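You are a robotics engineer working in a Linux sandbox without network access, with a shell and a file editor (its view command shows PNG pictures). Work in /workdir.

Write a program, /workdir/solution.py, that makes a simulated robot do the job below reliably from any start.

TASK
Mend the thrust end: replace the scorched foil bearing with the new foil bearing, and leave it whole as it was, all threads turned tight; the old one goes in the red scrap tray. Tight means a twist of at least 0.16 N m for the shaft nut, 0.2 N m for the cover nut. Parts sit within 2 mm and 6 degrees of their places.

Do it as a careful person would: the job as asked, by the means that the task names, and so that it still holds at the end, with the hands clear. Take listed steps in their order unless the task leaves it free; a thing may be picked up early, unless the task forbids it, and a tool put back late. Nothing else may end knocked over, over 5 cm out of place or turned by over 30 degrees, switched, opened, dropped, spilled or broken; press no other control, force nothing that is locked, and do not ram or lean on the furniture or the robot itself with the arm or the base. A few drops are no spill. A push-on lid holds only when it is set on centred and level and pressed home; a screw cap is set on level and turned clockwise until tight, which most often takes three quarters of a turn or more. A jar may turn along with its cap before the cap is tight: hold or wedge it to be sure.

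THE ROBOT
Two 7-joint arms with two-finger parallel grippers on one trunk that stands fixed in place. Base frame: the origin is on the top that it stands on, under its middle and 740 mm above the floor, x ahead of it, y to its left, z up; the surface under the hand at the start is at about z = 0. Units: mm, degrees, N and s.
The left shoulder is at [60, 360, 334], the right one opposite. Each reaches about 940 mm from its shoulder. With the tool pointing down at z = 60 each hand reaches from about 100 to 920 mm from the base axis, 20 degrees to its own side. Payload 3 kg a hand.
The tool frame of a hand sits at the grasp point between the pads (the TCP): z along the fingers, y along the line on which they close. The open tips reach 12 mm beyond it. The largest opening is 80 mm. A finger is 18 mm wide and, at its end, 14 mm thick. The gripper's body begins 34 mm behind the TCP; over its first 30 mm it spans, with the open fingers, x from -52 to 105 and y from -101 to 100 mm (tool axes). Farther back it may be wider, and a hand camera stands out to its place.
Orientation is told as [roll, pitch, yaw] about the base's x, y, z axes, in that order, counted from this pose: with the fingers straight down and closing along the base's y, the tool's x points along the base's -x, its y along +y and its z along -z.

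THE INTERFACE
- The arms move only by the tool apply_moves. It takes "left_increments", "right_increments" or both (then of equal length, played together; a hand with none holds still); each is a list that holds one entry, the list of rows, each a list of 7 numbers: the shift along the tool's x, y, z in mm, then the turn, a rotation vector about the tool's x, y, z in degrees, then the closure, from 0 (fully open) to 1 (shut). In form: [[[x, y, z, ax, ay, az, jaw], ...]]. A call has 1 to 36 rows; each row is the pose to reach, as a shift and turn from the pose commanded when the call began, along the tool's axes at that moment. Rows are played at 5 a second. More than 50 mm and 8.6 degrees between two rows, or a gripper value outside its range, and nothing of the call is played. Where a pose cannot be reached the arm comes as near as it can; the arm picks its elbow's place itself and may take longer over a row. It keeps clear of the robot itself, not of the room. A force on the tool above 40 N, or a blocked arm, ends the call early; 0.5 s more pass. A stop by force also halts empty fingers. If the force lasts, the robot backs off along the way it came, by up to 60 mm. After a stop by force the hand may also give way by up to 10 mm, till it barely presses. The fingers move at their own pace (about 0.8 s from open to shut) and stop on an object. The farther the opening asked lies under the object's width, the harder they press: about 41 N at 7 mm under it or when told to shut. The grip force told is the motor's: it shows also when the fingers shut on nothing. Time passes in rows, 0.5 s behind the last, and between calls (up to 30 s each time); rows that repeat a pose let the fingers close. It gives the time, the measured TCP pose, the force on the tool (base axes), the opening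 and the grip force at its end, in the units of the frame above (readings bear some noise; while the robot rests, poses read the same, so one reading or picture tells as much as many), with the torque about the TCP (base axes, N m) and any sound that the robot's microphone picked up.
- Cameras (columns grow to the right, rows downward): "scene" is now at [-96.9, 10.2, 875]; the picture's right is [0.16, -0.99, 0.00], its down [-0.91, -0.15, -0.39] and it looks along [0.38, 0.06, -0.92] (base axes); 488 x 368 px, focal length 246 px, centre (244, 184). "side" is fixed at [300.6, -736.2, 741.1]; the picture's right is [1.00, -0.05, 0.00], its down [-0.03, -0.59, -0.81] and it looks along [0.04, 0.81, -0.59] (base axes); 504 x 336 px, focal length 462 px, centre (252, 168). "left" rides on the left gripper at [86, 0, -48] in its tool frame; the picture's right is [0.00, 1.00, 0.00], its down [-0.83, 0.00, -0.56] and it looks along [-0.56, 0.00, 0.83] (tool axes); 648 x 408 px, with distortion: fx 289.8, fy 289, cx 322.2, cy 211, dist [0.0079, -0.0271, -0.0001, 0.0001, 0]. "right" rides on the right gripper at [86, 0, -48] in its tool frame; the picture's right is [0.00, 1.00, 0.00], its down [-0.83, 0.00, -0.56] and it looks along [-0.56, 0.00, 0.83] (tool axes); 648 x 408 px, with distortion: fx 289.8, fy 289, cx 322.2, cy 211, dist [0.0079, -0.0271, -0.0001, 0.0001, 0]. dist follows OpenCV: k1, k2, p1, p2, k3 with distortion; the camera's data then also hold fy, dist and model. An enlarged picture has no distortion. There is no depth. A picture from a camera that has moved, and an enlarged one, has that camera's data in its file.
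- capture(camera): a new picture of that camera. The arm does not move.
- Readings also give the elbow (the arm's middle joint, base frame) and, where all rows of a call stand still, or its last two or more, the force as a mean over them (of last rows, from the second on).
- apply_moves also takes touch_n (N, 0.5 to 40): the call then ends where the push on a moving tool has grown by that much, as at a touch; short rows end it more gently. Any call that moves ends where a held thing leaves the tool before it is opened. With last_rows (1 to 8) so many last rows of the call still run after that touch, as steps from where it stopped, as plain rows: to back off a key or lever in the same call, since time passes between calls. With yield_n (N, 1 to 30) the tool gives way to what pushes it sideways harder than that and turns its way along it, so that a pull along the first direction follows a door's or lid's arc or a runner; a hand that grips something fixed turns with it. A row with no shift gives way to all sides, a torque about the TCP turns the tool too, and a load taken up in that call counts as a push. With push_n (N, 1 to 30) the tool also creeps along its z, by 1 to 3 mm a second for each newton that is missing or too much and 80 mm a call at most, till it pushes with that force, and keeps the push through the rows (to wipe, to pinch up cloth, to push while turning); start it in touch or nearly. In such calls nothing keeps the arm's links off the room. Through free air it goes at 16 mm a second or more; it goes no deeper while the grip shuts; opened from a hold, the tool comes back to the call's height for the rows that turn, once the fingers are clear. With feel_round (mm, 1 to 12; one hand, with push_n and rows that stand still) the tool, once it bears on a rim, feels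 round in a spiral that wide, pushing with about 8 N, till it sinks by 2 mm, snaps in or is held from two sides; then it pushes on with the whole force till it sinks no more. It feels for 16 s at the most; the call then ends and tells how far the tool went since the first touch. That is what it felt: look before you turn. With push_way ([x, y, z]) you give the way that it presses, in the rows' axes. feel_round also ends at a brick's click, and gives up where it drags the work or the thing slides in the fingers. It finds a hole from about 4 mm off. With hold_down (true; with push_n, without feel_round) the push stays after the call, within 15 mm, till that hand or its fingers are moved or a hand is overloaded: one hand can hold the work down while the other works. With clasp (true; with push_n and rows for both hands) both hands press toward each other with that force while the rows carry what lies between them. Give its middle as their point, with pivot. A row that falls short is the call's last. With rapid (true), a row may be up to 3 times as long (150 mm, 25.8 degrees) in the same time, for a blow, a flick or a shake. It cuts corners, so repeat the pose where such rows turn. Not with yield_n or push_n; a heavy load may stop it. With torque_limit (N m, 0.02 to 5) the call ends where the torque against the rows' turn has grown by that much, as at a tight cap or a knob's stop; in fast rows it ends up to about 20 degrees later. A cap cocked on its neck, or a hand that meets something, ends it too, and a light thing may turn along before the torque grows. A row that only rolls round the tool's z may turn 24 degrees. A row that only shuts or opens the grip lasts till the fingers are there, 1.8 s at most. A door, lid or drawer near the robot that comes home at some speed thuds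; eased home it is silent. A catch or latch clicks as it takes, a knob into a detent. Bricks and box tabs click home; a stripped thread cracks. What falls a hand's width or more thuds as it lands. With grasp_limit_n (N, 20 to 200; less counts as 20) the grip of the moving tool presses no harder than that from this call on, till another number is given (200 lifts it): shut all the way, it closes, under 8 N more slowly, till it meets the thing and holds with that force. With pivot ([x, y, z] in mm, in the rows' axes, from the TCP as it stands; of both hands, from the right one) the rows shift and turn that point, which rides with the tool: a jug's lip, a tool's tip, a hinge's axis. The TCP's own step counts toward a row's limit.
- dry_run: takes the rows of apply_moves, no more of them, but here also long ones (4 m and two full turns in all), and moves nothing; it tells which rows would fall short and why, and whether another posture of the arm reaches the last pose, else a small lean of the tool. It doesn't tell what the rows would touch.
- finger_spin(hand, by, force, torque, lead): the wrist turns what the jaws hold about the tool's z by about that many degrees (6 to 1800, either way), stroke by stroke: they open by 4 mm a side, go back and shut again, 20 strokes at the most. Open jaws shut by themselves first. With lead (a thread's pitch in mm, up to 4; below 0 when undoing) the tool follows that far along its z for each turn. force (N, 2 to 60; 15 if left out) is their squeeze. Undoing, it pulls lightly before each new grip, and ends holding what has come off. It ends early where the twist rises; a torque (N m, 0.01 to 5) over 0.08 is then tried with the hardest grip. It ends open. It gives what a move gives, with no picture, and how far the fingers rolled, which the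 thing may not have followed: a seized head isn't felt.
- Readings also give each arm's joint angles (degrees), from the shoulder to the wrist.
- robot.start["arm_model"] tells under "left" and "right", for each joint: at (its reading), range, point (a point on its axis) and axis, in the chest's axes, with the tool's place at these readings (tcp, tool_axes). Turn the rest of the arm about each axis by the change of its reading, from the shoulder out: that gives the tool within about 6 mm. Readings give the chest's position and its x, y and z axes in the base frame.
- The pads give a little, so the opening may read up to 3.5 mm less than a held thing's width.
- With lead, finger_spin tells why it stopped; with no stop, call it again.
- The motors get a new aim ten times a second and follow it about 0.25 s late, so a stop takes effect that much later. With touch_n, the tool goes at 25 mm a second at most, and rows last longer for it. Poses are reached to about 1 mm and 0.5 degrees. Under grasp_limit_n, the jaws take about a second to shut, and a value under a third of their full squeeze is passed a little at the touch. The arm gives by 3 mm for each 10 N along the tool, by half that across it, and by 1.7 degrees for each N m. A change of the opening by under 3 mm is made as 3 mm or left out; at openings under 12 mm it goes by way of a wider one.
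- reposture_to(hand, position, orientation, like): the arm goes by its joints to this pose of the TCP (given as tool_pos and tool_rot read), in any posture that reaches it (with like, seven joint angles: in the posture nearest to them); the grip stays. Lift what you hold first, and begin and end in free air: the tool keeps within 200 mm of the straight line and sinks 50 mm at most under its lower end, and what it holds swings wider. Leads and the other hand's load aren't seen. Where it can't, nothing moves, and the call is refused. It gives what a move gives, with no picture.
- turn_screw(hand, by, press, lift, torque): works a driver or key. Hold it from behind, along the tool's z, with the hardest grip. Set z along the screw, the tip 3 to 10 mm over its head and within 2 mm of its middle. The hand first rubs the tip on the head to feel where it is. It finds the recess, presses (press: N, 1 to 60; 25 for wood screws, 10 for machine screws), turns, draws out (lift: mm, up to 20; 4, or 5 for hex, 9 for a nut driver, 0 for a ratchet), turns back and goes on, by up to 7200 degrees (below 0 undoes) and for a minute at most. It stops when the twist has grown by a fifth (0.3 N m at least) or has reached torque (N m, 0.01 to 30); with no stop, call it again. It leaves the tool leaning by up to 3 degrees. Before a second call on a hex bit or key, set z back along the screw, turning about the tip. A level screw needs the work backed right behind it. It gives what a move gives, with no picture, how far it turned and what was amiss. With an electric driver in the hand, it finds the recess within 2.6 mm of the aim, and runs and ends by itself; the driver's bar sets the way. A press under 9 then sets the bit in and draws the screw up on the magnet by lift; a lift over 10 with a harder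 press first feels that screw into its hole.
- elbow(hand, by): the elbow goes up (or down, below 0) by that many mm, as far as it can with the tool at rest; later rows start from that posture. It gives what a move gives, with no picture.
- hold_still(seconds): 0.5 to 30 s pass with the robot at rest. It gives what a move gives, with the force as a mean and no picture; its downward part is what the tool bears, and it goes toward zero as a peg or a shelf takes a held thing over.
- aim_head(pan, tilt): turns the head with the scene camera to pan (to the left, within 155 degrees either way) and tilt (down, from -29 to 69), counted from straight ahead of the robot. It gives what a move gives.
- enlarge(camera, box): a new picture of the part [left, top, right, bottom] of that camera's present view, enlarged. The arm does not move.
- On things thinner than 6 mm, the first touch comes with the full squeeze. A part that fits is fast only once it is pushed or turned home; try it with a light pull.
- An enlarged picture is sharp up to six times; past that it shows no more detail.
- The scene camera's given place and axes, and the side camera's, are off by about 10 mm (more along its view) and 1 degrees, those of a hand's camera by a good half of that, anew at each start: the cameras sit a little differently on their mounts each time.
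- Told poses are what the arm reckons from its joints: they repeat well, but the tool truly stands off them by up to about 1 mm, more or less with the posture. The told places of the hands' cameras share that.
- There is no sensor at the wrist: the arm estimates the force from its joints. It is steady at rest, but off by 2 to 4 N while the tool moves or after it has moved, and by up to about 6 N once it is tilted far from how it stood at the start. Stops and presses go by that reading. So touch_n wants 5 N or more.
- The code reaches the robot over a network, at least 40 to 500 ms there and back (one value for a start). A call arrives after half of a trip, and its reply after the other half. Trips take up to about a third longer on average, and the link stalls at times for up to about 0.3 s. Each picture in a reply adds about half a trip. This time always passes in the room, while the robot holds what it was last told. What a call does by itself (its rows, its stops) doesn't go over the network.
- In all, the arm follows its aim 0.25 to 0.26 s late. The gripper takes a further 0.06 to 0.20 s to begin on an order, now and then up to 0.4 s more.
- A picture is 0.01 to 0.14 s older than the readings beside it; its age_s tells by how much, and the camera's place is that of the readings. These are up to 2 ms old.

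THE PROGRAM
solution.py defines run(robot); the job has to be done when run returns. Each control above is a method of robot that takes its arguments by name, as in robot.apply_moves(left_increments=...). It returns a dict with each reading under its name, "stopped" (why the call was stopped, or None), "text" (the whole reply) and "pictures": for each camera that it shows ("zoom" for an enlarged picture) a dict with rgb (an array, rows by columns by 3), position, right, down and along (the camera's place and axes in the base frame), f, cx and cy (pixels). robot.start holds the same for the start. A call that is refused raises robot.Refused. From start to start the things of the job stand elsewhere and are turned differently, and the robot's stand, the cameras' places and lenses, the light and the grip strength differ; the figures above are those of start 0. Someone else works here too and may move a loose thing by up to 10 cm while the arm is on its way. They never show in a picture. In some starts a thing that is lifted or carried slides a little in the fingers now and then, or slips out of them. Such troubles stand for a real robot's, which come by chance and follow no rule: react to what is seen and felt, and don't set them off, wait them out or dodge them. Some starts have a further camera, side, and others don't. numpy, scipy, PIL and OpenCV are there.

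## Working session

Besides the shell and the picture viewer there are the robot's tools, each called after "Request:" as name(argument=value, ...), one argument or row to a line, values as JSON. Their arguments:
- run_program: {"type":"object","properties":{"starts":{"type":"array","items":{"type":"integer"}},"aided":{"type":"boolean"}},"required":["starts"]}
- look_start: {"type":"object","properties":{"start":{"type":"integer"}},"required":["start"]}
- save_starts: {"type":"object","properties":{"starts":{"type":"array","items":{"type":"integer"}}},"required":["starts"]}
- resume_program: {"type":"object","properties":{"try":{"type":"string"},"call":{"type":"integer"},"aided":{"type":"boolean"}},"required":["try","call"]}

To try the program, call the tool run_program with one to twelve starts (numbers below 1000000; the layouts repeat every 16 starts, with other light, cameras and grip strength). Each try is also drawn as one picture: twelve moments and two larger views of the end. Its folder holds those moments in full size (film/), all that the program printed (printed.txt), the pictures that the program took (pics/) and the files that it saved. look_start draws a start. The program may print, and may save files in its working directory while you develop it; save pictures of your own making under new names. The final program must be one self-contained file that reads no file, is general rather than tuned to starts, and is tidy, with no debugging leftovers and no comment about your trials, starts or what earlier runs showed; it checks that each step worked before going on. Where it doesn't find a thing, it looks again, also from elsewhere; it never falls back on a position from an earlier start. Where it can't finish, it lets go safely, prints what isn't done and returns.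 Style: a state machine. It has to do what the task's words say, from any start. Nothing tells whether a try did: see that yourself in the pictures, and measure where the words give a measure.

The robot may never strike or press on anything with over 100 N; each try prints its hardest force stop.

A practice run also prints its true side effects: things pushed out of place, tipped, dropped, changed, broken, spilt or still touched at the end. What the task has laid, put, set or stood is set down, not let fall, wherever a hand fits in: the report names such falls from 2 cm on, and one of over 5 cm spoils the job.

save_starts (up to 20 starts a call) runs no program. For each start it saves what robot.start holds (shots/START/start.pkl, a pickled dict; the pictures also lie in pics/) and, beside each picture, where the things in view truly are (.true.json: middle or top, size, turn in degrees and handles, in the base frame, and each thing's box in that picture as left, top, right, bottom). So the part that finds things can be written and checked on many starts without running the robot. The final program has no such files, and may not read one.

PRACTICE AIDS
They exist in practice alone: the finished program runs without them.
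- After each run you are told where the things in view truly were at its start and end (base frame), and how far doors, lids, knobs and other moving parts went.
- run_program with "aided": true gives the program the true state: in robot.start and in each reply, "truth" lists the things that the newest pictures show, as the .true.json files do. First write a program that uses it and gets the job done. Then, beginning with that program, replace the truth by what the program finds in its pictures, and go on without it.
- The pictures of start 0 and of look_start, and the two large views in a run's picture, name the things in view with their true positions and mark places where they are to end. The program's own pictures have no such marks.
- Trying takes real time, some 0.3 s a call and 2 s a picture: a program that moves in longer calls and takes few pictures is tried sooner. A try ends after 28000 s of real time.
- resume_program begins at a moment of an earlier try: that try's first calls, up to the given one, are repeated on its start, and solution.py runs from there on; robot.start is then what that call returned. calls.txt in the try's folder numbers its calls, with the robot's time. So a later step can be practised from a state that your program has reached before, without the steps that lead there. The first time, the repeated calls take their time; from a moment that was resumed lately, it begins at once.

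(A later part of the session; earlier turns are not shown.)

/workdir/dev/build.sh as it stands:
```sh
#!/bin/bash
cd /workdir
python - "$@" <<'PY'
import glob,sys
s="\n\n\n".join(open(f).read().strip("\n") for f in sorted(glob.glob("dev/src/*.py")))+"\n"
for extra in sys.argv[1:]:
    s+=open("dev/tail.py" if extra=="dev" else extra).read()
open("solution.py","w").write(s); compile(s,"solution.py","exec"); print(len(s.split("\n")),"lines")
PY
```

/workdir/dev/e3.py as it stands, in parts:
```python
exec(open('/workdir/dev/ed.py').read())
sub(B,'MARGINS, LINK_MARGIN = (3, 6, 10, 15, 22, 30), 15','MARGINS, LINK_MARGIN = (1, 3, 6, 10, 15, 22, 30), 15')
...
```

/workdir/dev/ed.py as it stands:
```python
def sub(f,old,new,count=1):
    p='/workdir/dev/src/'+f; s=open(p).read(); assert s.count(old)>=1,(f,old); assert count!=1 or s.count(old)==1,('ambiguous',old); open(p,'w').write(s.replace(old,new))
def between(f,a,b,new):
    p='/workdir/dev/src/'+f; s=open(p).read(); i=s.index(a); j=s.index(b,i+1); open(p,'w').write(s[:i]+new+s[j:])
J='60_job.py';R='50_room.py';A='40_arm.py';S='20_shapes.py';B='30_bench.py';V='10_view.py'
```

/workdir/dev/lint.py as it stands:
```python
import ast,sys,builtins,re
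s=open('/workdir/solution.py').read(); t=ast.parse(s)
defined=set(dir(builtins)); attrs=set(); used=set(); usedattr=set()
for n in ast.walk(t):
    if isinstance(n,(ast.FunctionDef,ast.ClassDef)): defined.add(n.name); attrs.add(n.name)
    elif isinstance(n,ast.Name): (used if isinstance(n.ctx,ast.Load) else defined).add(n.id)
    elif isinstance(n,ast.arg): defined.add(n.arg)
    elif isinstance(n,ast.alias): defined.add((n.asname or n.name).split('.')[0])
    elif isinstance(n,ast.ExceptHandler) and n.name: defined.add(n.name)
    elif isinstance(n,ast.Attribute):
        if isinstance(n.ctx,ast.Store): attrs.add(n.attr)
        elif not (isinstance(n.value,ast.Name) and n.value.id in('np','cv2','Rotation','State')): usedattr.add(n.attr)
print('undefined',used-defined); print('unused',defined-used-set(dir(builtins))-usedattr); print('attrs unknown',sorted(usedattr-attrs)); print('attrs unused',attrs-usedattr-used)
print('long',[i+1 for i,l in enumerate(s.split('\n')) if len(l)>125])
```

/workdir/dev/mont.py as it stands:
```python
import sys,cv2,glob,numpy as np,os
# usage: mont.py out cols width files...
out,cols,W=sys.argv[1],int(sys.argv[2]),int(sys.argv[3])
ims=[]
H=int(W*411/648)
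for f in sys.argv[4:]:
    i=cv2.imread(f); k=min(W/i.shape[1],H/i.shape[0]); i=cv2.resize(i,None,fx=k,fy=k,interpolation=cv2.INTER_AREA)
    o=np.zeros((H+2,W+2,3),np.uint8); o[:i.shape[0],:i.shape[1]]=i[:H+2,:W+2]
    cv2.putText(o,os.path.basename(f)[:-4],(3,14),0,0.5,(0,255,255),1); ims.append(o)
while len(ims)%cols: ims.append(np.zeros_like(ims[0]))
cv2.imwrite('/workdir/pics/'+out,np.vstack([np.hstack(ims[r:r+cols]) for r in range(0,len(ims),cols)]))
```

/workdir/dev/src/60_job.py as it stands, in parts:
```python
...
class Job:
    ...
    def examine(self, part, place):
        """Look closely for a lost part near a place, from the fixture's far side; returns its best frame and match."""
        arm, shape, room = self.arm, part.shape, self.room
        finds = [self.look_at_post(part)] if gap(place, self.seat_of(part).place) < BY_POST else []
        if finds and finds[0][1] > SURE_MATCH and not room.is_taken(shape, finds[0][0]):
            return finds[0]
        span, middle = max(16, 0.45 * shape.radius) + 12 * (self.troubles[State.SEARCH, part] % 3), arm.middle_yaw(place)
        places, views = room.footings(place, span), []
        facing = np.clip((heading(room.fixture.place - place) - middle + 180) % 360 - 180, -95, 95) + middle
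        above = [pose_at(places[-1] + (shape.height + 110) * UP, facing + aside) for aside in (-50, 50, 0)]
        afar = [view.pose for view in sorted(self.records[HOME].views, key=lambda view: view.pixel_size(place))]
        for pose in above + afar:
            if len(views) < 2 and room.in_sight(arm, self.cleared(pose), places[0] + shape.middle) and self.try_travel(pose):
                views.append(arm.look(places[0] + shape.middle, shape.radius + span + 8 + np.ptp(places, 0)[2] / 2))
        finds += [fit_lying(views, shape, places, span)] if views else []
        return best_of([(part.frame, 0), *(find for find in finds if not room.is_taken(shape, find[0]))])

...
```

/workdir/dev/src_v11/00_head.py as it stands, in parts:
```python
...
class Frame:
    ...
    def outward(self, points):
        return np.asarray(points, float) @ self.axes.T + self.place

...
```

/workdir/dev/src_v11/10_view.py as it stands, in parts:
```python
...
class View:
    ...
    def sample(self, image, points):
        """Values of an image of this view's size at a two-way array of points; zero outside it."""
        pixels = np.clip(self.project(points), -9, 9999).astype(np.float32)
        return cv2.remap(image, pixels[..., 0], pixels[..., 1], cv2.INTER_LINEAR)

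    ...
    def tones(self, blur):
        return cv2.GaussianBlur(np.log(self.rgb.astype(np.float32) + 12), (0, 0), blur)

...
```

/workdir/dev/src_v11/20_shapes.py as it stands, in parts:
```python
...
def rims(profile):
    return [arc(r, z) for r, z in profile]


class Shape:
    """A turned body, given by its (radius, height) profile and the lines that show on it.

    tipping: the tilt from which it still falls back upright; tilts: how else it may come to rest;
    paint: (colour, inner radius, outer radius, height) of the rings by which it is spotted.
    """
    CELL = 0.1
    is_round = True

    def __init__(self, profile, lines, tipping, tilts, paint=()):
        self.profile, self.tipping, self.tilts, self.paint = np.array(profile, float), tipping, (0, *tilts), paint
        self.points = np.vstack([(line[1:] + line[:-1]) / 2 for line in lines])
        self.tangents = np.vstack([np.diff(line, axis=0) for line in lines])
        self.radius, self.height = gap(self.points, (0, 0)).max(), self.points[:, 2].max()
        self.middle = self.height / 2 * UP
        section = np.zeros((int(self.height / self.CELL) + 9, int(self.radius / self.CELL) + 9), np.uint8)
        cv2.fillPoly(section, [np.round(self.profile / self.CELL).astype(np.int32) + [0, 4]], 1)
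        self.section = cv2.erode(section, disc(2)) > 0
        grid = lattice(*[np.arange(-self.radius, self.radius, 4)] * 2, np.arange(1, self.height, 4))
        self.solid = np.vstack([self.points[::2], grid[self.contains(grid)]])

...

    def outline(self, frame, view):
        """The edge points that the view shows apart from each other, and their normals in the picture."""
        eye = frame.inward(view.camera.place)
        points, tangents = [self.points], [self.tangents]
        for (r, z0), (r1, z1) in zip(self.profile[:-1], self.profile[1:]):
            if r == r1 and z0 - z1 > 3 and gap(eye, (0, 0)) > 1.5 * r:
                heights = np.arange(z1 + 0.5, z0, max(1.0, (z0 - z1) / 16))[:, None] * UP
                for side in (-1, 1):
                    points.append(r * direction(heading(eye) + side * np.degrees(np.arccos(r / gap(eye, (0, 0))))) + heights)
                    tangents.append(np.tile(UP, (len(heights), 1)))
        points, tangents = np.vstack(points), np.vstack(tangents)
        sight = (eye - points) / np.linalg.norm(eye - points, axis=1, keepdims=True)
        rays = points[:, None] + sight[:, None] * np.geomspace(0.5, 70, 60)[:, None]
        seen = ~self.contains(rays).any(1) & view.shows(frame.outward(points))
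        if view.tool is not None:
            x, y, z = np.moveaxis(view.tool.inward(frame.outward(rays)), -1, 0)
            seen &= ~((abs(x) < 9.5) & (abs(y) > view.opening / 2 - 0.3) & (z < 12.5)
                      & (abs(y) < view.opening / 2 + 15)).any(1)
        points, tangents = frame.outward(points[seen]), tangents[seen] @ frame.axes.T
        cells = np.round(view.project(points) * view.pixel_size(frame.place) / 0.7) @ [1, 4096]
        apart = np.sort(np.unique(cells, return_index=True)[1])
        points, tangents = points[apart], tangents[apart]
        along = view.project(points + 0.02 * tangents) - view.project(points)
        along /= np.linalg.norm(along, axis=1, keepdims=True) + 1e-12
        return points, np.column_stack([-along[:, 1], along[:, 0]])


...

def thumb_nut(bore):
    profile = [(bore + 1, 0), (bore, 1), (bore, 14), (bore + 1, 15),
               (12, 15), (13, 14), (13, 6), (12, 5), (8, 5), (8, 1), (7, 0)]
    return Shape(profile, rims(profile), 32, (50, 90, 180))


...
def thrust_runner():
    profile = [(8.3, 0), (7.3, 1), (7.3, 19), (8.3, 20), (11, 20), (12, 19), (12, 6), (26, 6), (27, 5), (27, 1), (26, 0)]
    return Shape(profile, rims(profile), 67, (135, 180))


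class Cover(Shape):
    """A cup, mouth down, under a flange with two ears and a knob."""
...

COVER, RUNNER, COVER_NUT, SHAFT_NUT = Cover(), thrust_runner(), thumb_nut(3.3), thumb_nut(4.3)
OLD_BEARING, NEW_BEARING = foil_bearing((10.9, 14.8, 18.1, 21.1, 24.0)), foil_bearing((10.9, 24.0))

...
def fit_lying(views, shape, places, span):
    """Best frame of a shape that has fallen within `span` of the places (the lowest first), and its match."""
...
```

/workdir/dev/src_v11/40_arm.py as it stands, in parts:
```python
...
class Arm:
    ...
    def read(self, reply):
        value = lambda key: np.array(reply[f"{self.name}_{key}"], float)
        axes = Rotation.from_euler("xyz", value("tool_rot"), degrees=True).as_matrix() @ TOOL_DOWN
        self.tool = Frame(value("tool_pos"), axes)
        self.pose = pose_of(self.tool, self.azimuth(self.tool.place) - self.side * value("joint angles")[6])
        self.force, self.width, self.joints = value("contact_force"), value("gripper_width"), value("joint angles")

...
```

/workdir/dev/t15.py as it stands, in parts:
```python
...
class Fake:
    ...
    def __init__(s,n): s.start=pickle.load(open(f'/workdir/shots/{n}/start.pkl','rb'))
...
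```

```bash
cd /workdir; cat > /tmp/edit1.py <<'EOF'
exec(open('/workdir/dev/ed.py').read())
sub(S,'''    paint: (colour, inner radius, outer radius, height) of the rings by which it is spotted.
    """''','''    paint: (colour, inner radius, outer radius, height) of the rings by which it is spotted;
    warmth: the range of its red over its blue, where only that tells it from a thing of like form.
    """''')
sub(S,'''    def __init__(self, profile, lines, tipping, tilts, paint=()):
        self.profile, self.tipping, self.tilts, self.paint = np.array(profile, float), tipping, (0, *tilts), paint
''','''    def __init__(self, profile, lines, tipping, tilts, paint=(), warmth=(-np.inf, np.inf)):
        self.profile, self.tipping, self.tilts = np.array(profile, float), tipping, (0, *tilts)
        self.paint, self.warmth = paint, warmth
''')
sub(S,'''    def outline(self, frame, view):''','''    def has_its_colour(self, frame, views):
        solid = frame.outward(self.solid)[None]
        warmth = np.median([view.sample(view.tones(1.0) @ np.float32([1, 0, -1]), solid) for view in views])
        return self.warmth[0] < warmth < self.warmth[1]

    def outline(self, frame, view):''')
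sub(S,'def thumb_nut(bore):','def thumb_nut(bore, warmth):')
sub(S,'return Shape(profile, rims(profile), 32, (50, 90, 180))','return Shape(profile, rims(profile), 32, (50, 90, 180), warmth=warmth)')
sub(S,'''COVER, RUNNER, COVER_NUT, SHAFT_NUT = Cover(), thrust_runner(), thumb_nut(3.3), thumb_nut(4.3)
''','''BLACK, BRASS = (-np.inf, 0.6), (0.3, np.inf)
COVER, RUNNER, COVER_NUT, SHAFT_NUT = Cover(), thrust_runner(), thumb_nut(3.3, BLACK), thumb_nut(4.3, BRASS)
''')
sub(J,'''        finds += [fit_lying(views, shape, places, span)] if views else []
''','''        if views:
            frame, score = fit_lying(views, shape, places, span)
            finds.append((frame, score * shape.has_its_colour(frame, views)))
''')
EOF
python3 /tmp/edit1.py && dev/build.sh && python3 dev/lint.py; cat dev/t15.py | head -60; cat dev/drop.py
```

```text
1832 lines
undefined set()
unused {'DONE', 'plan', 'CALIBRATE', 'LIFT_OFF', 'MAP', 'SURVEY', '__matmul__', 'retire', 'RECOVER', 'inspect', 'RECORD', 'give_up', 'fetch', 'INSPECT', 'SEARCH', 'UNSCREW', 'search', 'TIGHTEN', 'lift_off', '_', 'scrap', 'STOW', 'GIVE_UP', 'tighten', 'PLAN', 'recover', 'unscrew', 'RETIRE', 'SCRAP', 'SEAT', 'FETCH'}
attrs unknown ['CELL', 'Refused', 'T', '_replace', 'all', 'any', 'append', 'apply_moves', 'argmax', 'argmin', 'as_matrix', 'as_rotvec', 'astype', 'capture', 'copy', 'cost', 'default_rng', 'dry_run', 'enlarge', 'get', 'hold_still', 'insert', 'inv', 'is_round', 'items', 'join', 'lower', 'max', 'mean', 'min', 'most_common', 'multivariate_normal', 'norm', 'pop', 'reposture_to', 'reshape', 'sort', 'split', 'start', 'sum', 'tolist', 'transpose', 'values', 'x']
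attrs unused {'scrap', 'tighten', '__matmul__', 'recover', 'plan', 'retire', 'search', 'fetch', 'unscrew', 'lift_off', 'inspect', 'give_up'}
long []
exec(open('/workdir/dev/base.py').read())
class Fake:
    class Refused(Exception): pass
    def __init__(s,n): s.start=pickle.load(open(f'/workdir/shots/{n}/start.pkl','rb'))
    def dry_run(s,**k): return dict(text="every row is in reach")
def mkjob(run):
    d=glob.glob(f'/workdir/runs/{run}')[0]; r=pickle.load(open(d+'/room.pkl','rb')); j=Job(Fake(int(run.split('start')[1])%16)); R=j.room
    R.bare,R.unknown=r['bare'],r['unknown'].astype(np.float32)
    for k,v in r['frames'].items(): setattr(R,k,Frame(*v))
    for p in j.strip_order: p.frame=j.seat_of(p)
    m=re.search(r'== MAP.*?fit NEW_BEARING \[([^\]]*)\]',open(d+'/log.txt').read(),re.S); j.new.frame=Frame([float(v) for v in m[1].split()]); j.new.status=LOOSE
    j.left.parked=True; return j
if __name__=='__main__':
  for run in sys.argv[1:]:
    j=mkjob(run); out=[]
    for p in j.strip_order[:5]:
        pl=next(j.room.free_spots(p,[j.right],j.cover if p in j.nuts else None)); p.frame=Frame(pl); p.status=LOOSE; out.append(f'{p.name.split()[0]} {pl[:2]}')
    print(run,*out)
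  j=mkjob(sys.argv[1]); 
  for p in (j.cover,j.shaft_nut,j.runner,j.new):
    for tilt in p.shape.tilts:
        p.frame=p.shape.postures(np.array([380,-280.,0]),[tilt])[0 if tilt in(0,180) else 4]; p.status=LOOSE; t=time.time()
        pose=j.grasp_pose(p,0)
        if pose is None: print(p.name,tilt,None); continue
        arm=j.right; arm.tool=Frame(pose[:3],tool_axes(pose)); arm.aim=pose; j.take_up(p,p.frame)
        poses,tilts=j.layings(p,np.array([380,-280.,0]),PITCHES); u=p.shape.unrest(tilts); k=u.argmin()
        print(p.name,tilt,p.grip,pose,'->',round(tilts[k]),f'{time.time()-t:.1f}s'); arm.load=None; arm.aim=at_height(pose,300)
    p.status=LOST


# ---- development only: drop things on purpose to practise the recovery
MOST_STEPS = 900
_plan = Job.plan
_BUDGET = Counter()
def _sabotage(job):
    arm, part, room, rng = job.arm, job.part, job.room, job.rng
    near_post = gap(arm.aim, room.fixture.place) < 80
    if part is job.old and job.tray_pose(part) is not None:
        goal = job.tray_pose(part); goal[2] += 70
    elif near_post or part is job.old:
        for place in room.free_spots(part, [arm], job.cover if part in job.nuts and job.cover.status in ON_POST else None):
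            poses, _ = job.layings(part, place, [0]); goal = room.choose(arm, poses, 0, part.grip.opening, tries=5)
            if goal is not None: break
        goal[2] += 45
    else:
        goal = room.choose(arm, job.seatings(part, job.yaws_on_post(part)), 0, part.grip.opening, FIXTURE_TOP)
        goal[2] += max(part.entry, SHAFT_TOP) - part.rest + 16
    poses = arm.path(arm.aim, room.route(arm, goal), 30, 8.2)
    k = int(rng.integers(1, len(poses))); kind = "plain"
    if part is job.old and rng.random() < 0.7: k = len(poses) - 1
    elif part.twist and rng.random() < LANE:
        E = room.easel; y = np.clip(E.inward(room.fixture.place)[1] + rng.uniform(-70, 70), -195, 195)
        ps = arm.stances(E.outward([-EASEL_HALF[0] - 15, y, 0]), [-20, -10, 0, 10, 20, 30], step=30); best = None
        for z in range(15, 120, 8):
            ps[:, 2] = z; best = room.choose(arm, ps, 0, 34, tries=6)
            if best is not None: break
        if best is not None:
            job.hover(best); arm.slide_to(best[2], 5); poses, k, kind = [best] * 4, 0, "lane"
    elif rng.random() < TILTED:
        for _ in range(12):
            p = poses[int(rng.integers(1, len(poses)))].copy()
            p[4:] = rng.uniform(25, 70) * direction(rng.uniform(0, 360))[:2]
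            p[2] = room.clear_heights(arm, p[None])[0] + rng.uniform(10, 50)
            if gap(p, room.fixture.place) > 100 and arm.reaches(room.route(arm, p)):
                job.travel(p); poses, k, kind = [p] * 4, 0, "tilted"; break
    while k > 30:
        arm.play(poses[:20]); poses, k = poses[20:], k - 20
    poses = (poses + poses[-1:] * 4)[:k + 3]
    rows = arm.rows(poses)
    for row in rows[arm.name + "_increments"][0][k:]: row[6] = max(1 - (part.grip.width + 12) / 80, 0)
    _log("DROP", part.name, kind, "at", poses[k])
    arm.read(job.robot.apply_moves(**rows)); arm.aim = arm.pose.copy()
    if kind != "plain":
        up = at_height(arm.aim, arm.aim[2] + 60); arm.opening = arm.width; arm.load = None; arm.move(up); arm.load = part
    arm.read(job.robot.apply_moves(**{arm.name + "_increments": [[[0, 0, 0, 0, 0, 0, 1]] * 2]})); arm.opening = 0
    job.resume = State.PLAN
    return State.RECOVER
def _pl(job):
    state = _plan(job)
    if state in (State.STOW, State.SEAT, State.SCRAP) and not job.part.askew and job.arm is job.right:
        key = (job.part.name, job.old.status in ON_POST)
        if key in job.drops:
            job.drops.remove(key)
            job.troubles.clear()
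            return _sabotage(job)
    return state
Job.plan = _pl
def _init(job, robot):
    job.rng = np.random.default_rng(int(abs(robot.start["right_tool_pos"][0] * 77 + robot.start["left_tool_pos"][1] * 13)) + SEED)
    keys = [(p.name, True) for p in job.strip_order[:5]] + [(p.name, False) for p in [job.old] + job.build_order]
    job.drops = [keys[k] for k in job.rng.permutation(len(keys))[:COUNT * ("truth" in robot.start)]]; _log("PLANNED", job.drops)
_HOOKS.append(_init)
SEED, TILTED, LANE, COUNT, _CAP = 3, 0.25, 0.45, 4, 2400
```

```bash
cd /workdir; cp -r dev/src dev/src_v12; dev/build.sh dev dev/shift.py
```

```text
1966 lines
```

Request:
run_program(
  starts=[2,6,8,10,14,18],
  aided=true,
)

```text
start 2: the program ran to its end; ended at 1686 s after 780 calls; force stops 0; side effects: none; picture: runs/036_start2/film.png
truly, at the start (base frame, mm): new foil bearing middle [117.0, 48.0, 15.0], turned -20.0 degrees; thrust cover middle [260.0, -30.0, 110.0], turned -90.0 degrees; cover nut middle [260.0, 23.0, 135.0], turned -90.0 degrees; cover nut middle [260.0, -83.0, 135.0], turned -90.0 degrees; thrust scrap top [250.0, 290.0, 4.0], turned -90.0 degrees; leaflet middle [549.0, -28.0, 133.0], turned -94.0 degrees
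truly, at the end (base frame, mm): new foil bearing middle [260.0, -30.0, 69.0], turned -84.0 degrees; thrust cover middle [260.0, -30.0, 110.0], turned -90.0 degrees; cover nut middle [260.0, 23.0, 136.0], turned -55.0 degrees; cover nut middle [260.0, -83.0, 136.0], turned -36.0 degrees; scorched foil bearing middle [252.0, 288.0, 19.0], turned 0.0 degrees; thrust scrap top [250.0, 290.0, 4.0], turned -90.0 degrees; leaflet middle [549.0, -28.0, 133.0], turned -94.0 degrees; size fifty lip seal middle [75.0, -230.0, 5.0], turned -79.0 degrees; red scrap tray middle [250.0, 290.0, 18.0], turned -90.0 degrees
fetch (cover): it has been moved into the hand's way
seat (shaft nut): the held thing left the tool
the shaft nut holds 0.16 N m
the right cover nut holds 0.2 N m
the left cover nut holds 0.2 N m
The bearing is replaced and the thrust end is whole.
t 1685.8 real 1590 calls 780

start 6: the program ran to its end; ended at 1237 s after 566 calls; force stops 0; side effects: none; picture: runs/036_start6/film.png
truly, at the start (base frame, mm): new foil bearing middle [120.0, 21.0, 15.0], turned 111.0 degrees; thrust cover middle [260.0, -30.0, 110.0], turned -90.0 degrees; cover nut middle [260.0, 23.0, 135.0], turned -90.0 degrees; cover nut middle [260.0, -83.0, 135.0], turned -90.0 degrees; thrust scrap top [250.0, 290.0, 4.0], turned -90.0 degrees; leaflet middle [484.0, -113.0, 133.0], turned -102.0 degrees; red scrap tray middle [250.0, 290.0, 18.0], turned -90.0 degrees
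truly, at the end (base frame, mm): new foil bearing middle [260.0, -29.0, 69.0], turned 90.0 degrees; thrust cover middle [261.0, -30.0, 110.0], turned -90.0 degrees; cover nut middle [260.0, 23.0, 136.0], turned 49.0 degrees; cover nut middle [260.0, -83.0, 135.0], turned 8.0 degrees; scorched foil bearing middle [249.0, 291.0, 19.0], turned -79.0 degrees; thrust scrap top [250.0, 290.0, 4.0], turned -90.0 degrees; leaflet middle [484.0, -113.0, 133.0], turned -102.0 degrees; size fifty lip seal middle [75.0, -230.0, 5.0], turned -79.0 degrees; red scrap tray middle [250.0, 290.0, 18.0], turned -90.0 degrees
fetch (cover): it has been moved into the hand's way
fetch (shaft nut): it is not where it was
the shaft nut holds 0.16 N m
the right cover nut holds 0.2 N m
the left cover nut holds 0.2 N m
The bearing is replaced and the thrust end is whole.
t 1237.0 real 1178 calls 566

start 8: the program ran to its end; ended at 1084 s after 531 calls; force stops 0; side effects: none; picture: runs/036_start8/film.png
truly, at the start (base frame, mm): new foil bearing middle [255.0, -188.0, 15.0], turned 33.0 degrees; thrust cover middle [260.0, -30.0, 110.0], turned -90.0 degrees; cover nut middle [260.0, 23.0, 135.0], turned -90.0 degrees; cover nut middle [260.0, -83.0, 135.0], turned -90.0 degrees; thrust scrap top [250.0, 290.0, 4.0], turned -90.0 degrees; leaflet middle [561.0, -31.0, 133.0], turned -86.0 degrees
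truly, at the end (base frame, mm): new foil bearing middle [260.0, -30.0, 69.0], turned 73.0 degrees; thrust cover middle [261.0, -30.0, 110.0], turned -90.0 degrees; cover nut middle [260.0, 23.0, 136.0], turned -53.0 degrees; cover nut middle [260.0, -83.0, 136.0], turned -38.0 degrees; scorched foil bearing middle [250.0, 293.0, 19.0], turned -70.0 degrees; thrust scrap top [250.0, 290.0, 4.0], turned -90.0 degrees; leaflet middle [561.0, -31.0, 133.0], turned -86.0 degrees; size fifty lip seal middle [75.0, -230.0, 5.0], turned -79.0 degrees; red scrap tray middle [250.0, 290.0, 18.0], turned -90.0 degrees
lift_off (scorched bearing): the held thing left the tool
the shaft nut holds 0.16 N m
the right cover nut holds 0.2 N m
the left cover nut holds 0.2 N m
The bearing is replaced and the thrust end is whole.
t 1084.4 real 1037 calls 531

start 10: the program ran to its end; ended at 1587 s after 771 calls; force stops 0; side effects: none; picture: runs/036_start10/film.png
truly, at the start (base frame, mm): new foil bearing middle [178.0, 190.0, 15.0], turned -164.0 degrees; thrust cover middle [310.0, 20.0, 110.0], turned -90.0 degrees; cover nut middle [310.0, 73.0, 135.0], turned -90.0 degrees; cover nut middle [310.0, -33.0, 135.0], turned -90.0 degrees; thrust scrap top [300.0, 340.0, 4.0], turned -90.0 degrees; leaflet middle [535.0, 120.0, 133.0], turned -94.0 degrees; red scrap tray middle [300.0, 340.0, 18.0], turned -90.0 degrees
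truly, at the end (base frame, mm): new foil bearing middle [310.0, 20.0, 69.0], turned 111.0 degrees; thrust cover middle [311.0, 20.0, 110.0], turned -90.0 degrees; cover nut middle [310.0, 73.0, 136.0], turned -73.0 degrees; cover nut middle [310.0, -33.0, 136.0], turned -45.0 degrees; scorched foil bearing middle [299.0, 340.0, 19.0], turned 0.0 degrees; thrust scrap top [300.0, 340.0, 4.0], turned -90.0 degrees; leaflet middle [535.0, 120.0, 133.0], turned -94.0 degrees; size fifty lip seal middle [125.0, -180.0, 5.0], turned -79.0 degrees; red scrap tray middle [300.0, 340.0, 18.0], turned -90.0 degrees
lift_off (runner): the held thing left the tool
fetch (shaft nut): the fingers shut to 0 mm
search (shaft nut): it is nowhere to be seen
the shaft nut holds 0.16 N m
the right cover nut holds 0.2 N m
the left cover nut holds 0.2 N m
The bearing is replaced and the thrust end is whole.
t 1586.5 real 1514 calls 771

start 14: the program ran to its end; ended at 1341 s after 693 calls; force stops 0; side effects: none; picture: runs/036_start14/film.png
truly, at the start (base frame, mm): new foil bearing middle [282.0, -89.0, 15.0], turned -100.0 degrees; thrust cover middle [310.0, 20.0, 110.0], turned -90.0 degrees; cover nut middle [310.0, 73.0, 135.0], turned -90.0 degrees; cover nut middle [310.0, -33.0, 135.0], turned -90.0 degrees; thrust scrap top [254.0, 215.0, 4.0], turned -97.0 degrees; leaflet middle [569.0, -44.0, 133.0], turned -80.0 degrees
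truly, at the end (base frame, mm): new foil bearing middle [310.0, 20.0, 69.0], turned 166.0 degrees; thrust cover middle [310.0, 20.0, 110.0], turned -91.0 degrees; cover nut middle [310.0, 73.0, 136.0], turned 11.0 degrees; cover nut middle [310.0, -33.0, 135.0], turned -139.0 degrees; scorched foil bearing middle [253.0, 216.0, 19.0], turned -10.0 degrees; thrust scrap top [254.0, 215.0, 4.0], turned -97.0 degrees; leaflet middle [569.0, -44.0, 133.0], turned -80.0 degrees; red scrap tray middle [254.0, 215.0, 18.0], turned -97.0 degrees; size fifty lip seal middle [125.0, -180.0, 5.0], turned -79.0 degrees
stow (shaft nut): the held thing left the tool
fetch (new bearing): it is not where it was
seat (runner): the held thing left the tool
the shaft nut holds 0.16 N m
the right cover nut holds 0.2 N m
the left cover nut holds 0.2 N m
The bearing is replaced and the thrust end is whole.
t 1340.5 real 1305 calls 693

start 18: the program ran to its end; ended at 1144 s after 576 calls; force stops 0; side effects: none; picture: runs/036_start18/film.png
truly, at the start (base frame, mm): new foil bearing middle [117.0, 48.0, 15.0], turned -20.0 degrees; thrust cover middle [260.0, -30.0, 110.0], turned -90.0 degrees; cover nut middle [260.0, 23.0, 135.0], turned -90.0 degrees; cover nut middle [260.0, -83.0, 135.0], turned -90.0 degrees; thrust scrap top [250.0, 290.0, 4.0], turned -90.0 degrees; leaflet middle [549.0, -28.0, 133.0], turned -94.0 degrees
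truly, at the end (base frame, mm): new foil bearing middle [259.0, -30.0, 69.0], turned -30.0 degrees; thrust cover middle [261.0, -30.0, 110.0], turned -90.0 degrees; cover nut middle [260.0, 23.0, 136.0], turned -36.0 degrees; cover nut middle [260.0, -83.0, 135.0], turned -95.0 degrees; scorched foil bearing middle [250.0, 289.0, 19.0], turned -80.0 degrees; thrust scrap top [250.0, 290.0, 4.0], turned -90.0 degrees; leaflet middle [549.0, -28.0, 133.0], turned -94.0 degrees; size fifty lip seal middle [75.0, -230.0, 5.0], turned -79.0 degrees; red scrap tray middle [250.0, 290.0, 18.0], turned -90.0 degrees
stow (right cover nut): the held thing left the tool
the shaft nut holds 0.16 N m
fetch (right cover nut): the held thing left the tool
the right cover nut holds 0.2 N m
the left cover nut holds 0.2 N m
The bearing is replaced and the thrust end is whole.
t 1144.2 real 1108 calls 576
```

```bash
cd /workdir; grep -nE "^==|^!!|EXAM|LIES|examine|peaks|PLANNED" runs/036_start10/log.txt | sed -n 1,200p | cut -c1-200 | awk '/FETCH shaft nut/{f=1} f' | head -60
```

```text
813:== FETCH shaft nut t 845.0 real 802
834:!! fetch (shaft nut): the fingers shut to 0 mm
835:== RECOVER shaft nut t 864.4 real 816
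840:== SEARCH shaft nut t 868.4 real 818
841:   examine [ 230.62 -100.54    7.5 ]
854:   EXAM nut 0.00 false [ 230.62 -100.54    7.5 ] 0
855:   examine [310.31  20.15 104.  ]
879:   EXAM nut 0.00 false [ 230.62 -100.54    7.5 ] 0
920:      peaks (402,-195)=0.99 (422,-208)=0.92 (398,-172)=0.88 (380,-200)=0.75
921:   examine [ 402.5 -195.     0. ]
934:   EXAM nut 0.04 false [ 401.24 -201.32   10.91] 50
935:   examine [ 422.5 -207.5    0. ]
948:   EXAM nut 0.04 false [ 410.39 -217.89   10.91] 50
949:   examine [ 397.5 -172.5    0. ]
962:   EXAM nut 0.04 false [ 382.56 -175.     10.91] 50
963:   examine [ 380. -200.    0.]
976:   EXAM nut 0.04 false [ 373.67 -210.87   12.98] 90
977:!! search (shaft nut): it is nowhere to be seen
978:== RECOVER shaft nut t 994.4 real 922
983:== SEARCH shaft nut t 999.6 real 925
984:   examine [ 230.62 -100.54    7.5 ]
997:   EXAM nut 0.00 false [ 230.62 -100.54    7.5 ] 0
998:   examine [310.31  20.15 104.  ]
1022:   EXAM nut 0.00 false [ 230.62 -100.54    7.5 ] 0
1063:      peaks (405,-198)=0.99 (425,-210)=0.83 (400,-175)=0.85 (382,-192)=0.79 (168,-40)=0.93 (422,-182)=0.71 (370,-212)=0.61 (328,305)=0.80
1064:   examine [ 405.  -197.5    0. ]
1077:   EXAM nut 0.04 false [ 404.3  -193.7    10.91] 50
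1078:   examine [ 425. -210.    0.]
1091:   EXAM nut 0.05 false [ 420.55 -241.64   12.98] 90
1092:   examine [ 400. -175.    0.]
1105:   EXAM nut 0.04 false [ 405.37 -190.58   10.91] 50
1106:   examine [ 382.5 -192.5    0. ]
1119:   EXAM nut 0.04 false [ 376.75 -204.55   10.91] 50
1120:   examine [167.5 -40.    0. ]
1137:   EXAM nut 0.40 true [166.95 -41.53   7.5 ] 0
1138:LIES shaft(167,-42,8)t0
1139:== FETCH shaft nut t 1146.3 real 1058
1165:== SEAT shaft nut t 1184.5 real 1088
1181:== TIGHTEN shaft nut t 1196.5 real 1106
1235:!! the shaft nut holds 0.16 N m
1236:== FETCH cover t 1280.1 real 1196
1260:== SEAT cover t 1299.4 real 1211
1281:== FETCH right cover nut t 1317.2 real 1228
1307:== SEAT right cover nut t 1344.4 real 1248
1329:== TIGHTEN right cover nut t 1366.5 real 1271
1392:!! the right cover nut holds 0.2 N m
1393:== FETCH left cover nut t 1447.8 real 1361
1415:== SEAT left cover nut t 1464.8 real 1375
1439:== TIGHTEN left cover nut t 1493.4 real 1415
1502:!! the left cover nut holds 0.2 N m
1503:== INSPECT left cover nut t 1574.9 real 1507
1510:== RETIRE  t 1582.8 real 1512
1511:!! The bearing is replaced and the thrust end is whole.
```

```bash
cd /workdir; for s in 2 6 8 14 18; do echo "--- $s"; grep -E "^!!|EXAM|LIES" runs/036_start$s/log.txt | cut -c1-170; done
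```

```text
--- 2
!! SHIFTED [361.22 140.38   0.  ] -> [180.83 131.5    0.  ] target [160. 130.   0.] yaw 90
   EXAM cover 0.08 false [326.26 128.45  37.46] 135
   EXAM cover 0.14 false [233.91  -6.03 130.  ] 0
   EXAM cover 0.48 true [180.69 131.48  40.  ] 0
LIES cover(181,131,40)t0
!! SHIFTED [180.69 131.48   0.  ] -> [242.58 131.5    0.  ] target [320.64 129.58   0.  ] yaw 80
!! fetch (cover): it has been moved into the hand's way
   EXAM cover 0.12 false [195.78 103.94  34.86] 88
   EXAM cover 0.16 false [234.6   -5.68 123.  ] 0
   EXAM cover 0.49 true [242.76 131.41  40.  ] 0
LIES cover(243,131,40)t0
!! seat (shaft nut): the held thing left the tool
   EXAM nut 0.00 false [ 355.26 -212.17  137.3 ] 0
   EXAM nut 0.00 false [ 355.26 -212.17  137.3 ] 0
   EXAM nut 0.36 false [ 214.09 -209.03    7.5 ] 180
   EXAM nut 0.10 false [170.21   8.48  10.91] 50
   EXAM nut 0.03 false [366.58  71.77  10.91] 50
   EXAM nut 0.10 false [166.83   7.77  14.72] 63
LIES shaft(214,-209,8)t180WRONG[361.0, -260.0, 8.0]t0
   EXAM nut 0.34 true [ 503.44 -422.09   12.98] 90
LIES shaft(503,-422,13)t90
   EXAM nut 0.44 true [390.12 199.65   7.5 ] 0
LIES shaft(390,200,8)t0
!! the shaft nut holds 0.16 N m
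!! the right cover nut holds 0.2 N m
!! the left cover nut holds 0.2 N m
!! The bearing is replaced and the thrust end is whole.
--- 6
!! SHIFTED [399.77 199.97   0.  ] -> [366.88 154.09   0.  ] target [329.48 100.47   0.  ] yaw 90
!! fetch (cover): it has been moved into the hand's way
   EXAM cover 0.53 true [366.86 153.89  40.  ] 0
LIES cover(367,154,40)t0
!! fetch (shaft nut): it is not where it was
   EXAM nut 0.48 true [329.23 100.43   7.5 ] 0
LIES shaft(329,100,8)t0
   EXAM nut 0.50 true [120.08 150.31   7.5 ] 0
LIES shaft(120,150,8)t0
!! the shaft nut holds 0.16 N m
!! the right cover nut holds 0.2 N m
!! the left cover nut holds 0.2 N m
!! The bearing is replaced and the thrust end is whole.
--- 8
!! lift_off (scorched bearing): the held thing left the tool
   EXAM bearing 0.48 true [259.77 -29.45  70.37] 0
LIES scorc(260,-30,70)t0P
   EXAM bearing 0.58 true [151.34 139.2   15.  ] 0
LIES new(151,139,15)t0
!! the shaft nut holds 0.16 N m
!! the right cover nut holds 0.2 N m
!! the left cover nut holds 0.2 N m
!! The bearing is replaced and the thrust end is whole.
--- 14
!! stow (shaft nut): the held thing left the tool
   EXAM nut 0.50 true [389.05 210.47   7.5 ] 0
LIES shaft(389,210,7)t0
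!! SHIFTED [ 370.83 -200.53    0.  ] -> [ 452.29 -372.05    0.  ] target [ 460. -390.    0.] yaw 90
   EXAM cover 0.08 false [ 330.62 -159.71   37.46] 135
   EXAM cover 0.18 false [283.26  44.29 124.  ] 0
   EXAM cover 0.50 true [ 452.35 -371.93   40.  ] 0
LIES cover(452,-372,40)t0
!! fetch (new bearing): it is not where it was
   EXAM bearing 0.13 false [266.5  -88.37  22.22] 65
   EXAM bearing 0.14 false [313.77   9.9   67.7 ] 24
   EXAM bearing 0.37 true [ 212.23 -137.39   15.  ] 0
   EXAM bearing 0.55 true [ 210.77 -137.63   14.29] 0
LIES new(211,-138,14)t0
   EXAM bearing 0.52 true [ 360.63 -141.16   15.  ] 0
LIES new(361,-141,15)t0
!! seat (runner): the held thing left the tool
   EXAM runner 0.51 true [154.12 -47.68  10.  ] 0
LIES runne(154,-48,10)t0
!! the shaft nut holds 0.16 N m
!! the right cover nut holds 0.2 N m
!! the left cover nut holds 0.2 N m
!! The bearing is replaced and the thrust end is whole.
--- 18
!! stow (right cover nut): the held thing left the tool
   EXAM nut 0.23 false [262.11  22.06 153.91] 50
   EXAM nut 0.08 false [259.24 -77.82 136.88] 49
   EXAM nut 0.40 true [251.94  -8.3  140.33] 68
LIES right(252,-8,140)t68
   EXAM nut 0.46 true [192.65 135.97   7.5 ] 0
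LIES right(193,136,8)t0
!! the shaft nut holds 0.16 N m
!! fetch (right cover nut): the held thing left the tool
   EXAM nut 0.46 true [191.59 136.12   7.5 ] 0
LIES right(192,136,8)t0
!! the right cover nut holds 0.2 N m
!! the left cover nut holds 0.2 N m
!! The bearing is replaced and the thrust end is whole.
```

```bash
cd /workdir; grep -nE "^==|^!!|LIES|PLANNED|SHIFT" runs/036_start10/log.txt | cut -c1-150 | sed -n 1,60p; sed -n 813,840p runs/036_start10/log.txt | cut -c1-210; sed -n 880,921p runs/036_start10/log.txt | grep -E "capture|truth" | cut -c1-160
```

```text
8:PLANNED [(<State.LIFT_OFF: 7>, 'runner'), (<State.FETCH: 10>, 'shaft nut')]
9:== SURVEY  t 0 real 0
41:== CALIBRATE  t 37.0 real 27
125:== MAP  t 72.5 real 62
128:== UNSCREW right cover nut t 72.5 real 78
197:== STOW right cover nut t 172.9 real 173
215:== UNSCREW left cover nut t 191.8 real 195
280:== STOW left cover nut t 278.7 real 274
298:== LIFT_OFF cover t 298.7 real 297
311:== STOW cover t 311.1 real 307
331:== RECORD shaft nut t 330.1 real 326
373:== UNSCREW shaft nut t 371.1 real 354
426:== STOW shaft nut t 450.6 real 427
479:!! SHIFTED [ 400.07 -259.86    0.  ] -> [ 520.44 -242.69    0.  ] target [ 540. -240.    0.] yaw 90
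480:== LIFT_OFF runner t 506.2 real 483
491:!! lift_off (runner): the held thing left the tool
492:== RECOVER runner t 518.4 real 491
501:== SEARCH runner t 529.9 real 498
514:LIES runne(310,20,94)t0P
515:== LIFT_OFF runner t 539.5 real 505
526:== STOW runner t 554.4 real 515
572:== SEARCH cover t 596.5 real 562
699:LIES cover(520,-243,40)t0
700:== LIFT_OFF scorched bearing t 707.0 real 671
712:== SCRAP scorched bearing t 732.1 real 691
728:== FETCH new bearing t 755.2 real 715
750:== SEAT new bearing t 774.4 real 730
771:== FETCH runner t 800.6 real 764
797:== SEAT runner t 828.0 real 783
812:SHIFT too far
813:== FETCH shaft nut t 845.0 real 802
834:!! fetch (shaft nut): the fingers shut to 0 mm
835:== RECOVER shaft nut t 864.4 real 816
840:== SEARCH shaft nut t 868.4 real 818
977:!! search (shaft nut): it is nowhere to be seen
978:== RECOVER shaft nut t 994.4 real 922
983:== SEARCH shaft nut t 999.6 real 925
1138:LIES shaft(167,-42,8)t0
1139:== FETCH shaft nut t 1146.3 real 1058
1165:== SEAT shaft nut t 1184.5 real 1088
1181:== TIGHTEN shaft nut t 1196.5 real 1106
1235:!! the shaft nut holds 0.16 N m
1236:== FETCH cover t 1280.1 real 1196
1260:== SEAT cover t 1299.4 real 1211
1281:== FETCH right cover nut t 1317.2 real 1228
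1307:== SEAT right cover nut t 1344.4 real 1248
1329:== TIGHTEN right cover nut t 1366.5 real 1271
1392:!! the right cover nut holds 0.2 N m
1393:== FETCH left cover nut t 1447.8 real 1361
1415:== SEAT left cover nut t 1464.8 real 1375
1439:== TIGHTEN left cover nut t 1493.4 real 1415
1502:!! the left cover nut holds 0.2 N m
1503:== INSPECT left cover nut t 1574.9 real 1507
1510:== RETIRE  t 1582.8 real 1512
1511:!! The bearing is replaced and the thrust end is whole.
== FETCH shaft nut t 845.0 real 802
412 dry r 11 ok
   GRASP right 0 [ 230.73 -100.92   14.5    65.     -0.      0.  ] (14.5, 25, 34, 0.0) 0.5s
413 t=847.2 r n=2  p [309.8, 20.3, 129.5] [0.0, -0.1, 50.2] F [0.6, -1.7, -0.6] Tz -0.26 w 34.0 g 0.0  q [33, 7, 23, 146, -6, 28, 11]
414 t=850.2 r n=11  p [230.9, -101.4, 110.3] [0.0, -0.2, 64.8] F [0.5, -0.4, 0.8] Tz -0.22 w 34.0 g 0.1  q [38, -10, 22, 172, 13, 18, -17]
      err [ 0.17 -0.48  0.3  -0.2   0.18 -0.09] aim [ 0.04 -0.12  0.08 -0.05  0.05 -0.02]
415 capture {'camera': 'right'}
      truth shaft nut [230.0, -101.0, 8.0] [0.0, 15.0] yaw -11.0 tilt 0
416 enlarge {'camera': 'right', 'box': [223, 125, 434, 258]}
      truth shaft nut [230.0, -101.0, 8.0] [0.0, 15.0] yaw -11.0 tilt 0
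      fit SHAFT_NUT [ 230.33 -100.43    0.  ] yaw 89.9 tilt 0.0 score 0.43 moved [-0.41  0.49  0.  ] g1 0.1s span [14, 14, 0, 0, 0, 0]
417 t=852.1 r n=3  p [230.6, -100.3, 110.2] [0.0, -0.2, 64.8] F [0.3, -0.8, 0.8] Tz -0.21 w 34.0 g 0.1  q [38, -10, 22, 172, 13, 18, -17]
      err [ 0.27  0.13  0.2  -0.2   0.18 -0.09] aim [ 0.07  0.03  0.05 -0.05  0.05 -0.02]
418 t=858.3 r n=27 {'touch_n': 8} p [229.6, -100.2, 45.3] [0.0, -0.1, 64.8] F [-0.5, 0.1, 1.2] Tz -0.22 w 34.0 g 0.1  q [44, 9, 6, 169, -25, 2, 10]
419 enlarge {'camera': 'right', 'box': [213, 200, 443, 344]}
      truth shaft nut [230.0, -101.0, 8.0] [0.0, 15.0] yaw -11.0 tilt 0
      fit SHAFT_NUT [ 230.62 -100.54    0.  ] yaw 89.9 tilt 0.0 score 0.43 moved [ 0.29 -0.11  0.  ] g1 0.1s span [4, 4, 0, 0, 0, 0]
420 t=859.7 r n=2  p [229.7, -100.2, 45.4] [0.0, -0.2, 64.8] F [-0.4, 0.0, 1.2] Tz -0.22 w 34.0 g 0.1  q [44, 9, 6, 169, -25, 2, 10]
      err [-0.92  0.34  0.4  -0.2   0.18 -0.09] aim [-0.47  0.09  0.1  -0.05  0.05 -0.02]
421 t=862.9 r n=13 {'touch_n': 8} p [230.4, -100.7, 14.6] [0.0, -0.1, 64.8] F [0.8, 0.3, 1.3] Tz -0.09 w 34.0 g 0.0  q [56, 18, -7, 166, -29, -5, 14]
422 t=864.4 r n=2  p [230.4, -100.8, 14.6] [0.0, -0.1, 64.8] F [0.8, 0.4, 1.2] Tz -0.1 w 0.0 g 40.2  q [56, 18, -7, 166, -29, -5, 14]
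!! fetch (shaft nut): the fingers shut to 0 mm
== RECOVER shaft nut t 864.4 real 816
423 t=865.5 r n=0 {'seconds': 0.5} p [230.4, -100.7, 14.6] [0.0, -0.1, 64.8] F [0.8, 0.4, 1.3] Tz -0.11 w 0.0 g 40.0  q [56, 18, -7, 166, -29, -5, 14]
424 t=867.0 r n=2  p [230.4, -100.7, 14.6] [0.0, -0.1, 64.8] F [0.9, 0.5, 1.3] Tz -0.1 w 34.0 g 0.0  q [56, 18, -7, 166, -29, -5, 14]
425 dry r 1 ok
426 t=868.4 r n=3  p [230.8, -100.4, 30.9] [0.0, -0.1, 64.8] F [-0.2, -0.5, -0.5] Tz -0.25 w 34.0 g 0.1  q [51, 13, -2, 168, -29, -1, 13]
== SEARCH shaft nut t 868.4 real 818
446 capture {'camera': 'right'}
450 capture {'camera': 'right'}
454 capture {'camera': 'right'}
      truth shaft nut [165.0, -42.0, 8.0] [0.0, 15.0] yaw -15.0 tilt 0
458 capture {'camera': 'right'}
      truth shaft nut [165.0, -42.0, 8.0] [0.0, 15.0] yaw -15.0 tilt 0
462 capture {'camera': 'right'}
      truth shaft nut [165.0, -42.0, 8.0] [0.0, 15.0] yaw -15.0 tilt 0
466 capture {'camera': 'right'}
      truth shaft nut [165.0, -42.0, 8.0] [0.0, 15.0] yaw -15.0 tilt 0
470 capture {'camera': 'right'}
      truth shaft nut [165.0, -42.0, 8.0] [0.0, 15.0] yaw -15.0 tilt 0
```

```bash
cd /workdir; cat dev/base.py; grep -l "changes" dev/t*.py; cat dev/pic.py; sed -n 331,373p runs/036_start10/log.txt | grep capture; cat dev/t35.py
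```

```text
import pickle, json, glob, sys, time, os
import numpy as np
np.set_printoptions(precision=2,suppress=True,linewidth=170)
for _f in sorted(glob.glob('/workdir/dev/src/*.py')): exec(compile(open(_f).read(),_f,'exec'))
def loadpic(path):
    d=json.load(open(path+'.json')); d['rgb']=cv2.imread(path+'.png')[:,:,::-1].copy(); return d
def toolof(pic):
    A=np.column_stack([pic[k] for k in('right','down','along')]); M=np.array([[0,1,0],[-.8264,0,-.5632],[-.5632,0,.8264]]).T
    R=Rotation.from_matrix(A@M.T).as_matrix(); return Frame(np.array(pic['position'])-R@[86,0,-48],R)
def draw(view,items,scale=1):
    im=cv2.resize(view.rgb[:,:,::-1].copy(),None,fx=scale,fy=scale)
    for shape,fr in items:
        for p in view.project(shape.outline(fr,view)[0]): cv2.circle(im,tuple(int(c) for c in np.round(((p+.5)*scale-.5)*16)),14,(255,0,255),-1,cv2.LINE_AA,4)
    return im
def sheet(ims,cols,name='a.png',W=None):
    W=W or 1920//cols; H=int(W*411/648); o=[]
    for i in ims:
        k=min(W/i.shape[1],H/i.shape[0]); i=cv2.resize(i,None,fx=k,fy=k,interpolation=cv2.INTER_AREA); b=np.zeros((H,W,3),np.uint8); b[:i.shape[0],:i.shape[1]]=i[:H,:W]; o.append(b)
    while len(o)%cols: o.append(np.zeros_like(o[0]))
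    cv2.imwrite('/workdir/pics/'+name,np.vstack([np.hstack(o[r:r+cols]) for r in range(0,len(o),cols)]))
sys.path.insert(0,'/workdir/dev'); from pic import files
import ast,re
def runviews(run,calls,arm='right'):
    """Views of these calls with the run's mount and the logged tool pose."""
    d=glob.glob(f'/workdir/runs/{run}')[0]; m=files(run); mount=pickle.load(open(d+'/room.pkl','rb'))['mount']; out={}
    for l in open(d+'/log.txt'):
        g=re.match(r'\d+ t=\S+ r .* p (\[.*?\]) (\[.*?\]) F .* w (\S+)',l)
        if g: pose=pose_of(Frame(eval(g[1]),Rotation.from_euler('xyz',eval(g[2]),degrees=True).as_matrix()@TOOL_DOWN),0); w=float(g[3])
        g=re.match(r'(\d+) (capture|enlarge)',l)
        if g and int(g[1]) in calls: out[int(g[1])]=View(loadpic(m[int(g[1])][:-4]),mount,pose,w)
    return [out[c] for c in calls]
def exams(run):
    """(calls, place, result line) of each examine in a run."""
    T=open(glob.glob(f'/workdir/runs/{run}')[0]+'/log.txt').read()
    for g in re.finditer(r'   examine \[(.*?)\](.*?)   EXAM ([^\n]*)',T,re.S):
        yield [int(x) for x in re.findall(r'\n(\d+) enlarge',g[2])][-2:], np.array(g[1].split(),float), g[3]
def truth0(run):
    d=glob.glob(f'/workdir/runs/{run}')[0]
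    return {t['name']:t for t in (ast.literal_eval(l[3:]) for l in open(d+'/log.txt') if l.startswith('T0'))}
dev/t24.py
import sys,glob,re,subprocess,os
def files(run):
    d=glob.glob(f'/workdir/runs/{run}')[0]
    n=[int(l.split()[0]) for l in open(d+'/log.txt') if re.match(r'\d+ (capture|enlarge)',l)]
    f=sorted((x for x in glob.glob(d+'/pics/*.png') if not os.path.basename(x).startswith('000')),key=lambda x:int(os.path.basename(x).split('_')[0]))
    return dict(zip(n,f))
if __name__=='__main__':
    out=[]
    for a in sys.argv[1:]:
        if '_' in a: m=files(a)
        else: out.append(m[min(k for k in m if k>=int(a))])
    if os.path.exists('/workdir/pics/a.png'): os.remove('/workdir/pics/a.png')
    subprocess.run(['python','/workdir/dev/mont.py','a.png',str(min(4 if len(out)>9 else 3,len(out))),'400' if len(out)>9 else '480',*out])
156 capture {'camera': 'right'}
160 capture {'camera': 'right'}
164 capture {'camera': 'right'}
168 capture {'camera': 'right'}
172 capture {'camera': 'right'}
176 capture {'camera': 'right'}
180 capture {'camera': 'right'}
exec(open('/workdir/dev/t15.py').read().split("if __name__")[0])
from collections import defaultdict
res=defaultdict(list); SH=dict(COVER_NUT=COVER_NUT,SHAFT_NUT=SHAFT_NUT,OLD_BEARING=OLD_BEARING,NEW_BEARING=NEW_BEARING)
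for d in sorted(glob.glob('/workdir/runs/029_*')+glob.glob('/workdir/runs/027_*')+glob.glob('/workdir/runs/03[2345]_start*')):
    run=os.path.basename(d); T=open(d+'/log.txt').read(); items=[]
    if not os.path.exists(d+'/room.pkl'): continue
    for blk in T.split('== SEARCH')[1:]:
        blk=blk.split('\n==')[0]
        ex=[(float(g[3]),g) for g in re.finditer(r'   examine \[(.*?)\](.*?)   EXAM \w+ (\S+) \w+ \[(.*?)\] (\d+)',blk,re.S)]
        if not ex or 'LIES' not in blk or 'WRONG' in blk: continue
        sc,g=max(ex,key=lambda e:e[0]); nm=re.findall(r'fit (\w+)',g[2])
        if not nm or nm[0] not in SH: continue
        items.append((nm[0],[int(x) for x in re.findall(r'\n(\d+) enlarge',g[2])][-2:],np.array(g[4].split(),float),int(g[5])))
    for nm,calls,mid,tilt in items:
        try: vs=runviews(run,calls)
        except Exception: continue
        s=SH[nm]; pts=s.solid-s.middle; pts=pts[np.linalg.norm(pts,axis=1)<s.radius*.85]+mid
        t=np.hstack([v.sample(v.tones(1.0),pts[None]) for v in vs])[0]
        res[nm].append((round(float(np.median(t[:,0]-t[:,2])),2),tilt))
for k,v in res.items(): v=sorted(v); print(k,len(v),v[:5],'...',v[-5:])
```

```bash
cd /workdir; cat dev/t24.py; python3 dev/pic.py 036_start10 156 160 164 168 172 176 446 450 454 458 462 466
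```

```text
exec(open('/workdir/dev/t15.py').read().split("if __name__")[0])
run='027_start61'; j=mkjob(run); R=j.room; T=open(f'/workdir/runs/{run}/log.txt').read()
caps=[int(x) for x in re.findall(r'\n(\d+) capture',T)]; print(caps)
first=runviews(run,caps[:7]); R.easel=easel_in(first); R.tray=tray_in(first); rec=Record(first,R.clouds())
for p,xy in zip(j.nuts,((370,65),(380,141))): p.frame=Frame((*xy,0)); p.status=LOOSE
j.cover.status=LOST
now=runviews(run,caps[-7:]); R.easel=easel_in(now); print(R.easel.place)
_p=peaks
def peaks(*a): r=_p(*a); print([(p[:2],round(float(v),2)) for p,v in r]); return r
print(R.changes(rec,now,COVER)); print(R.changes(rec,now,COVER_NUT))
```

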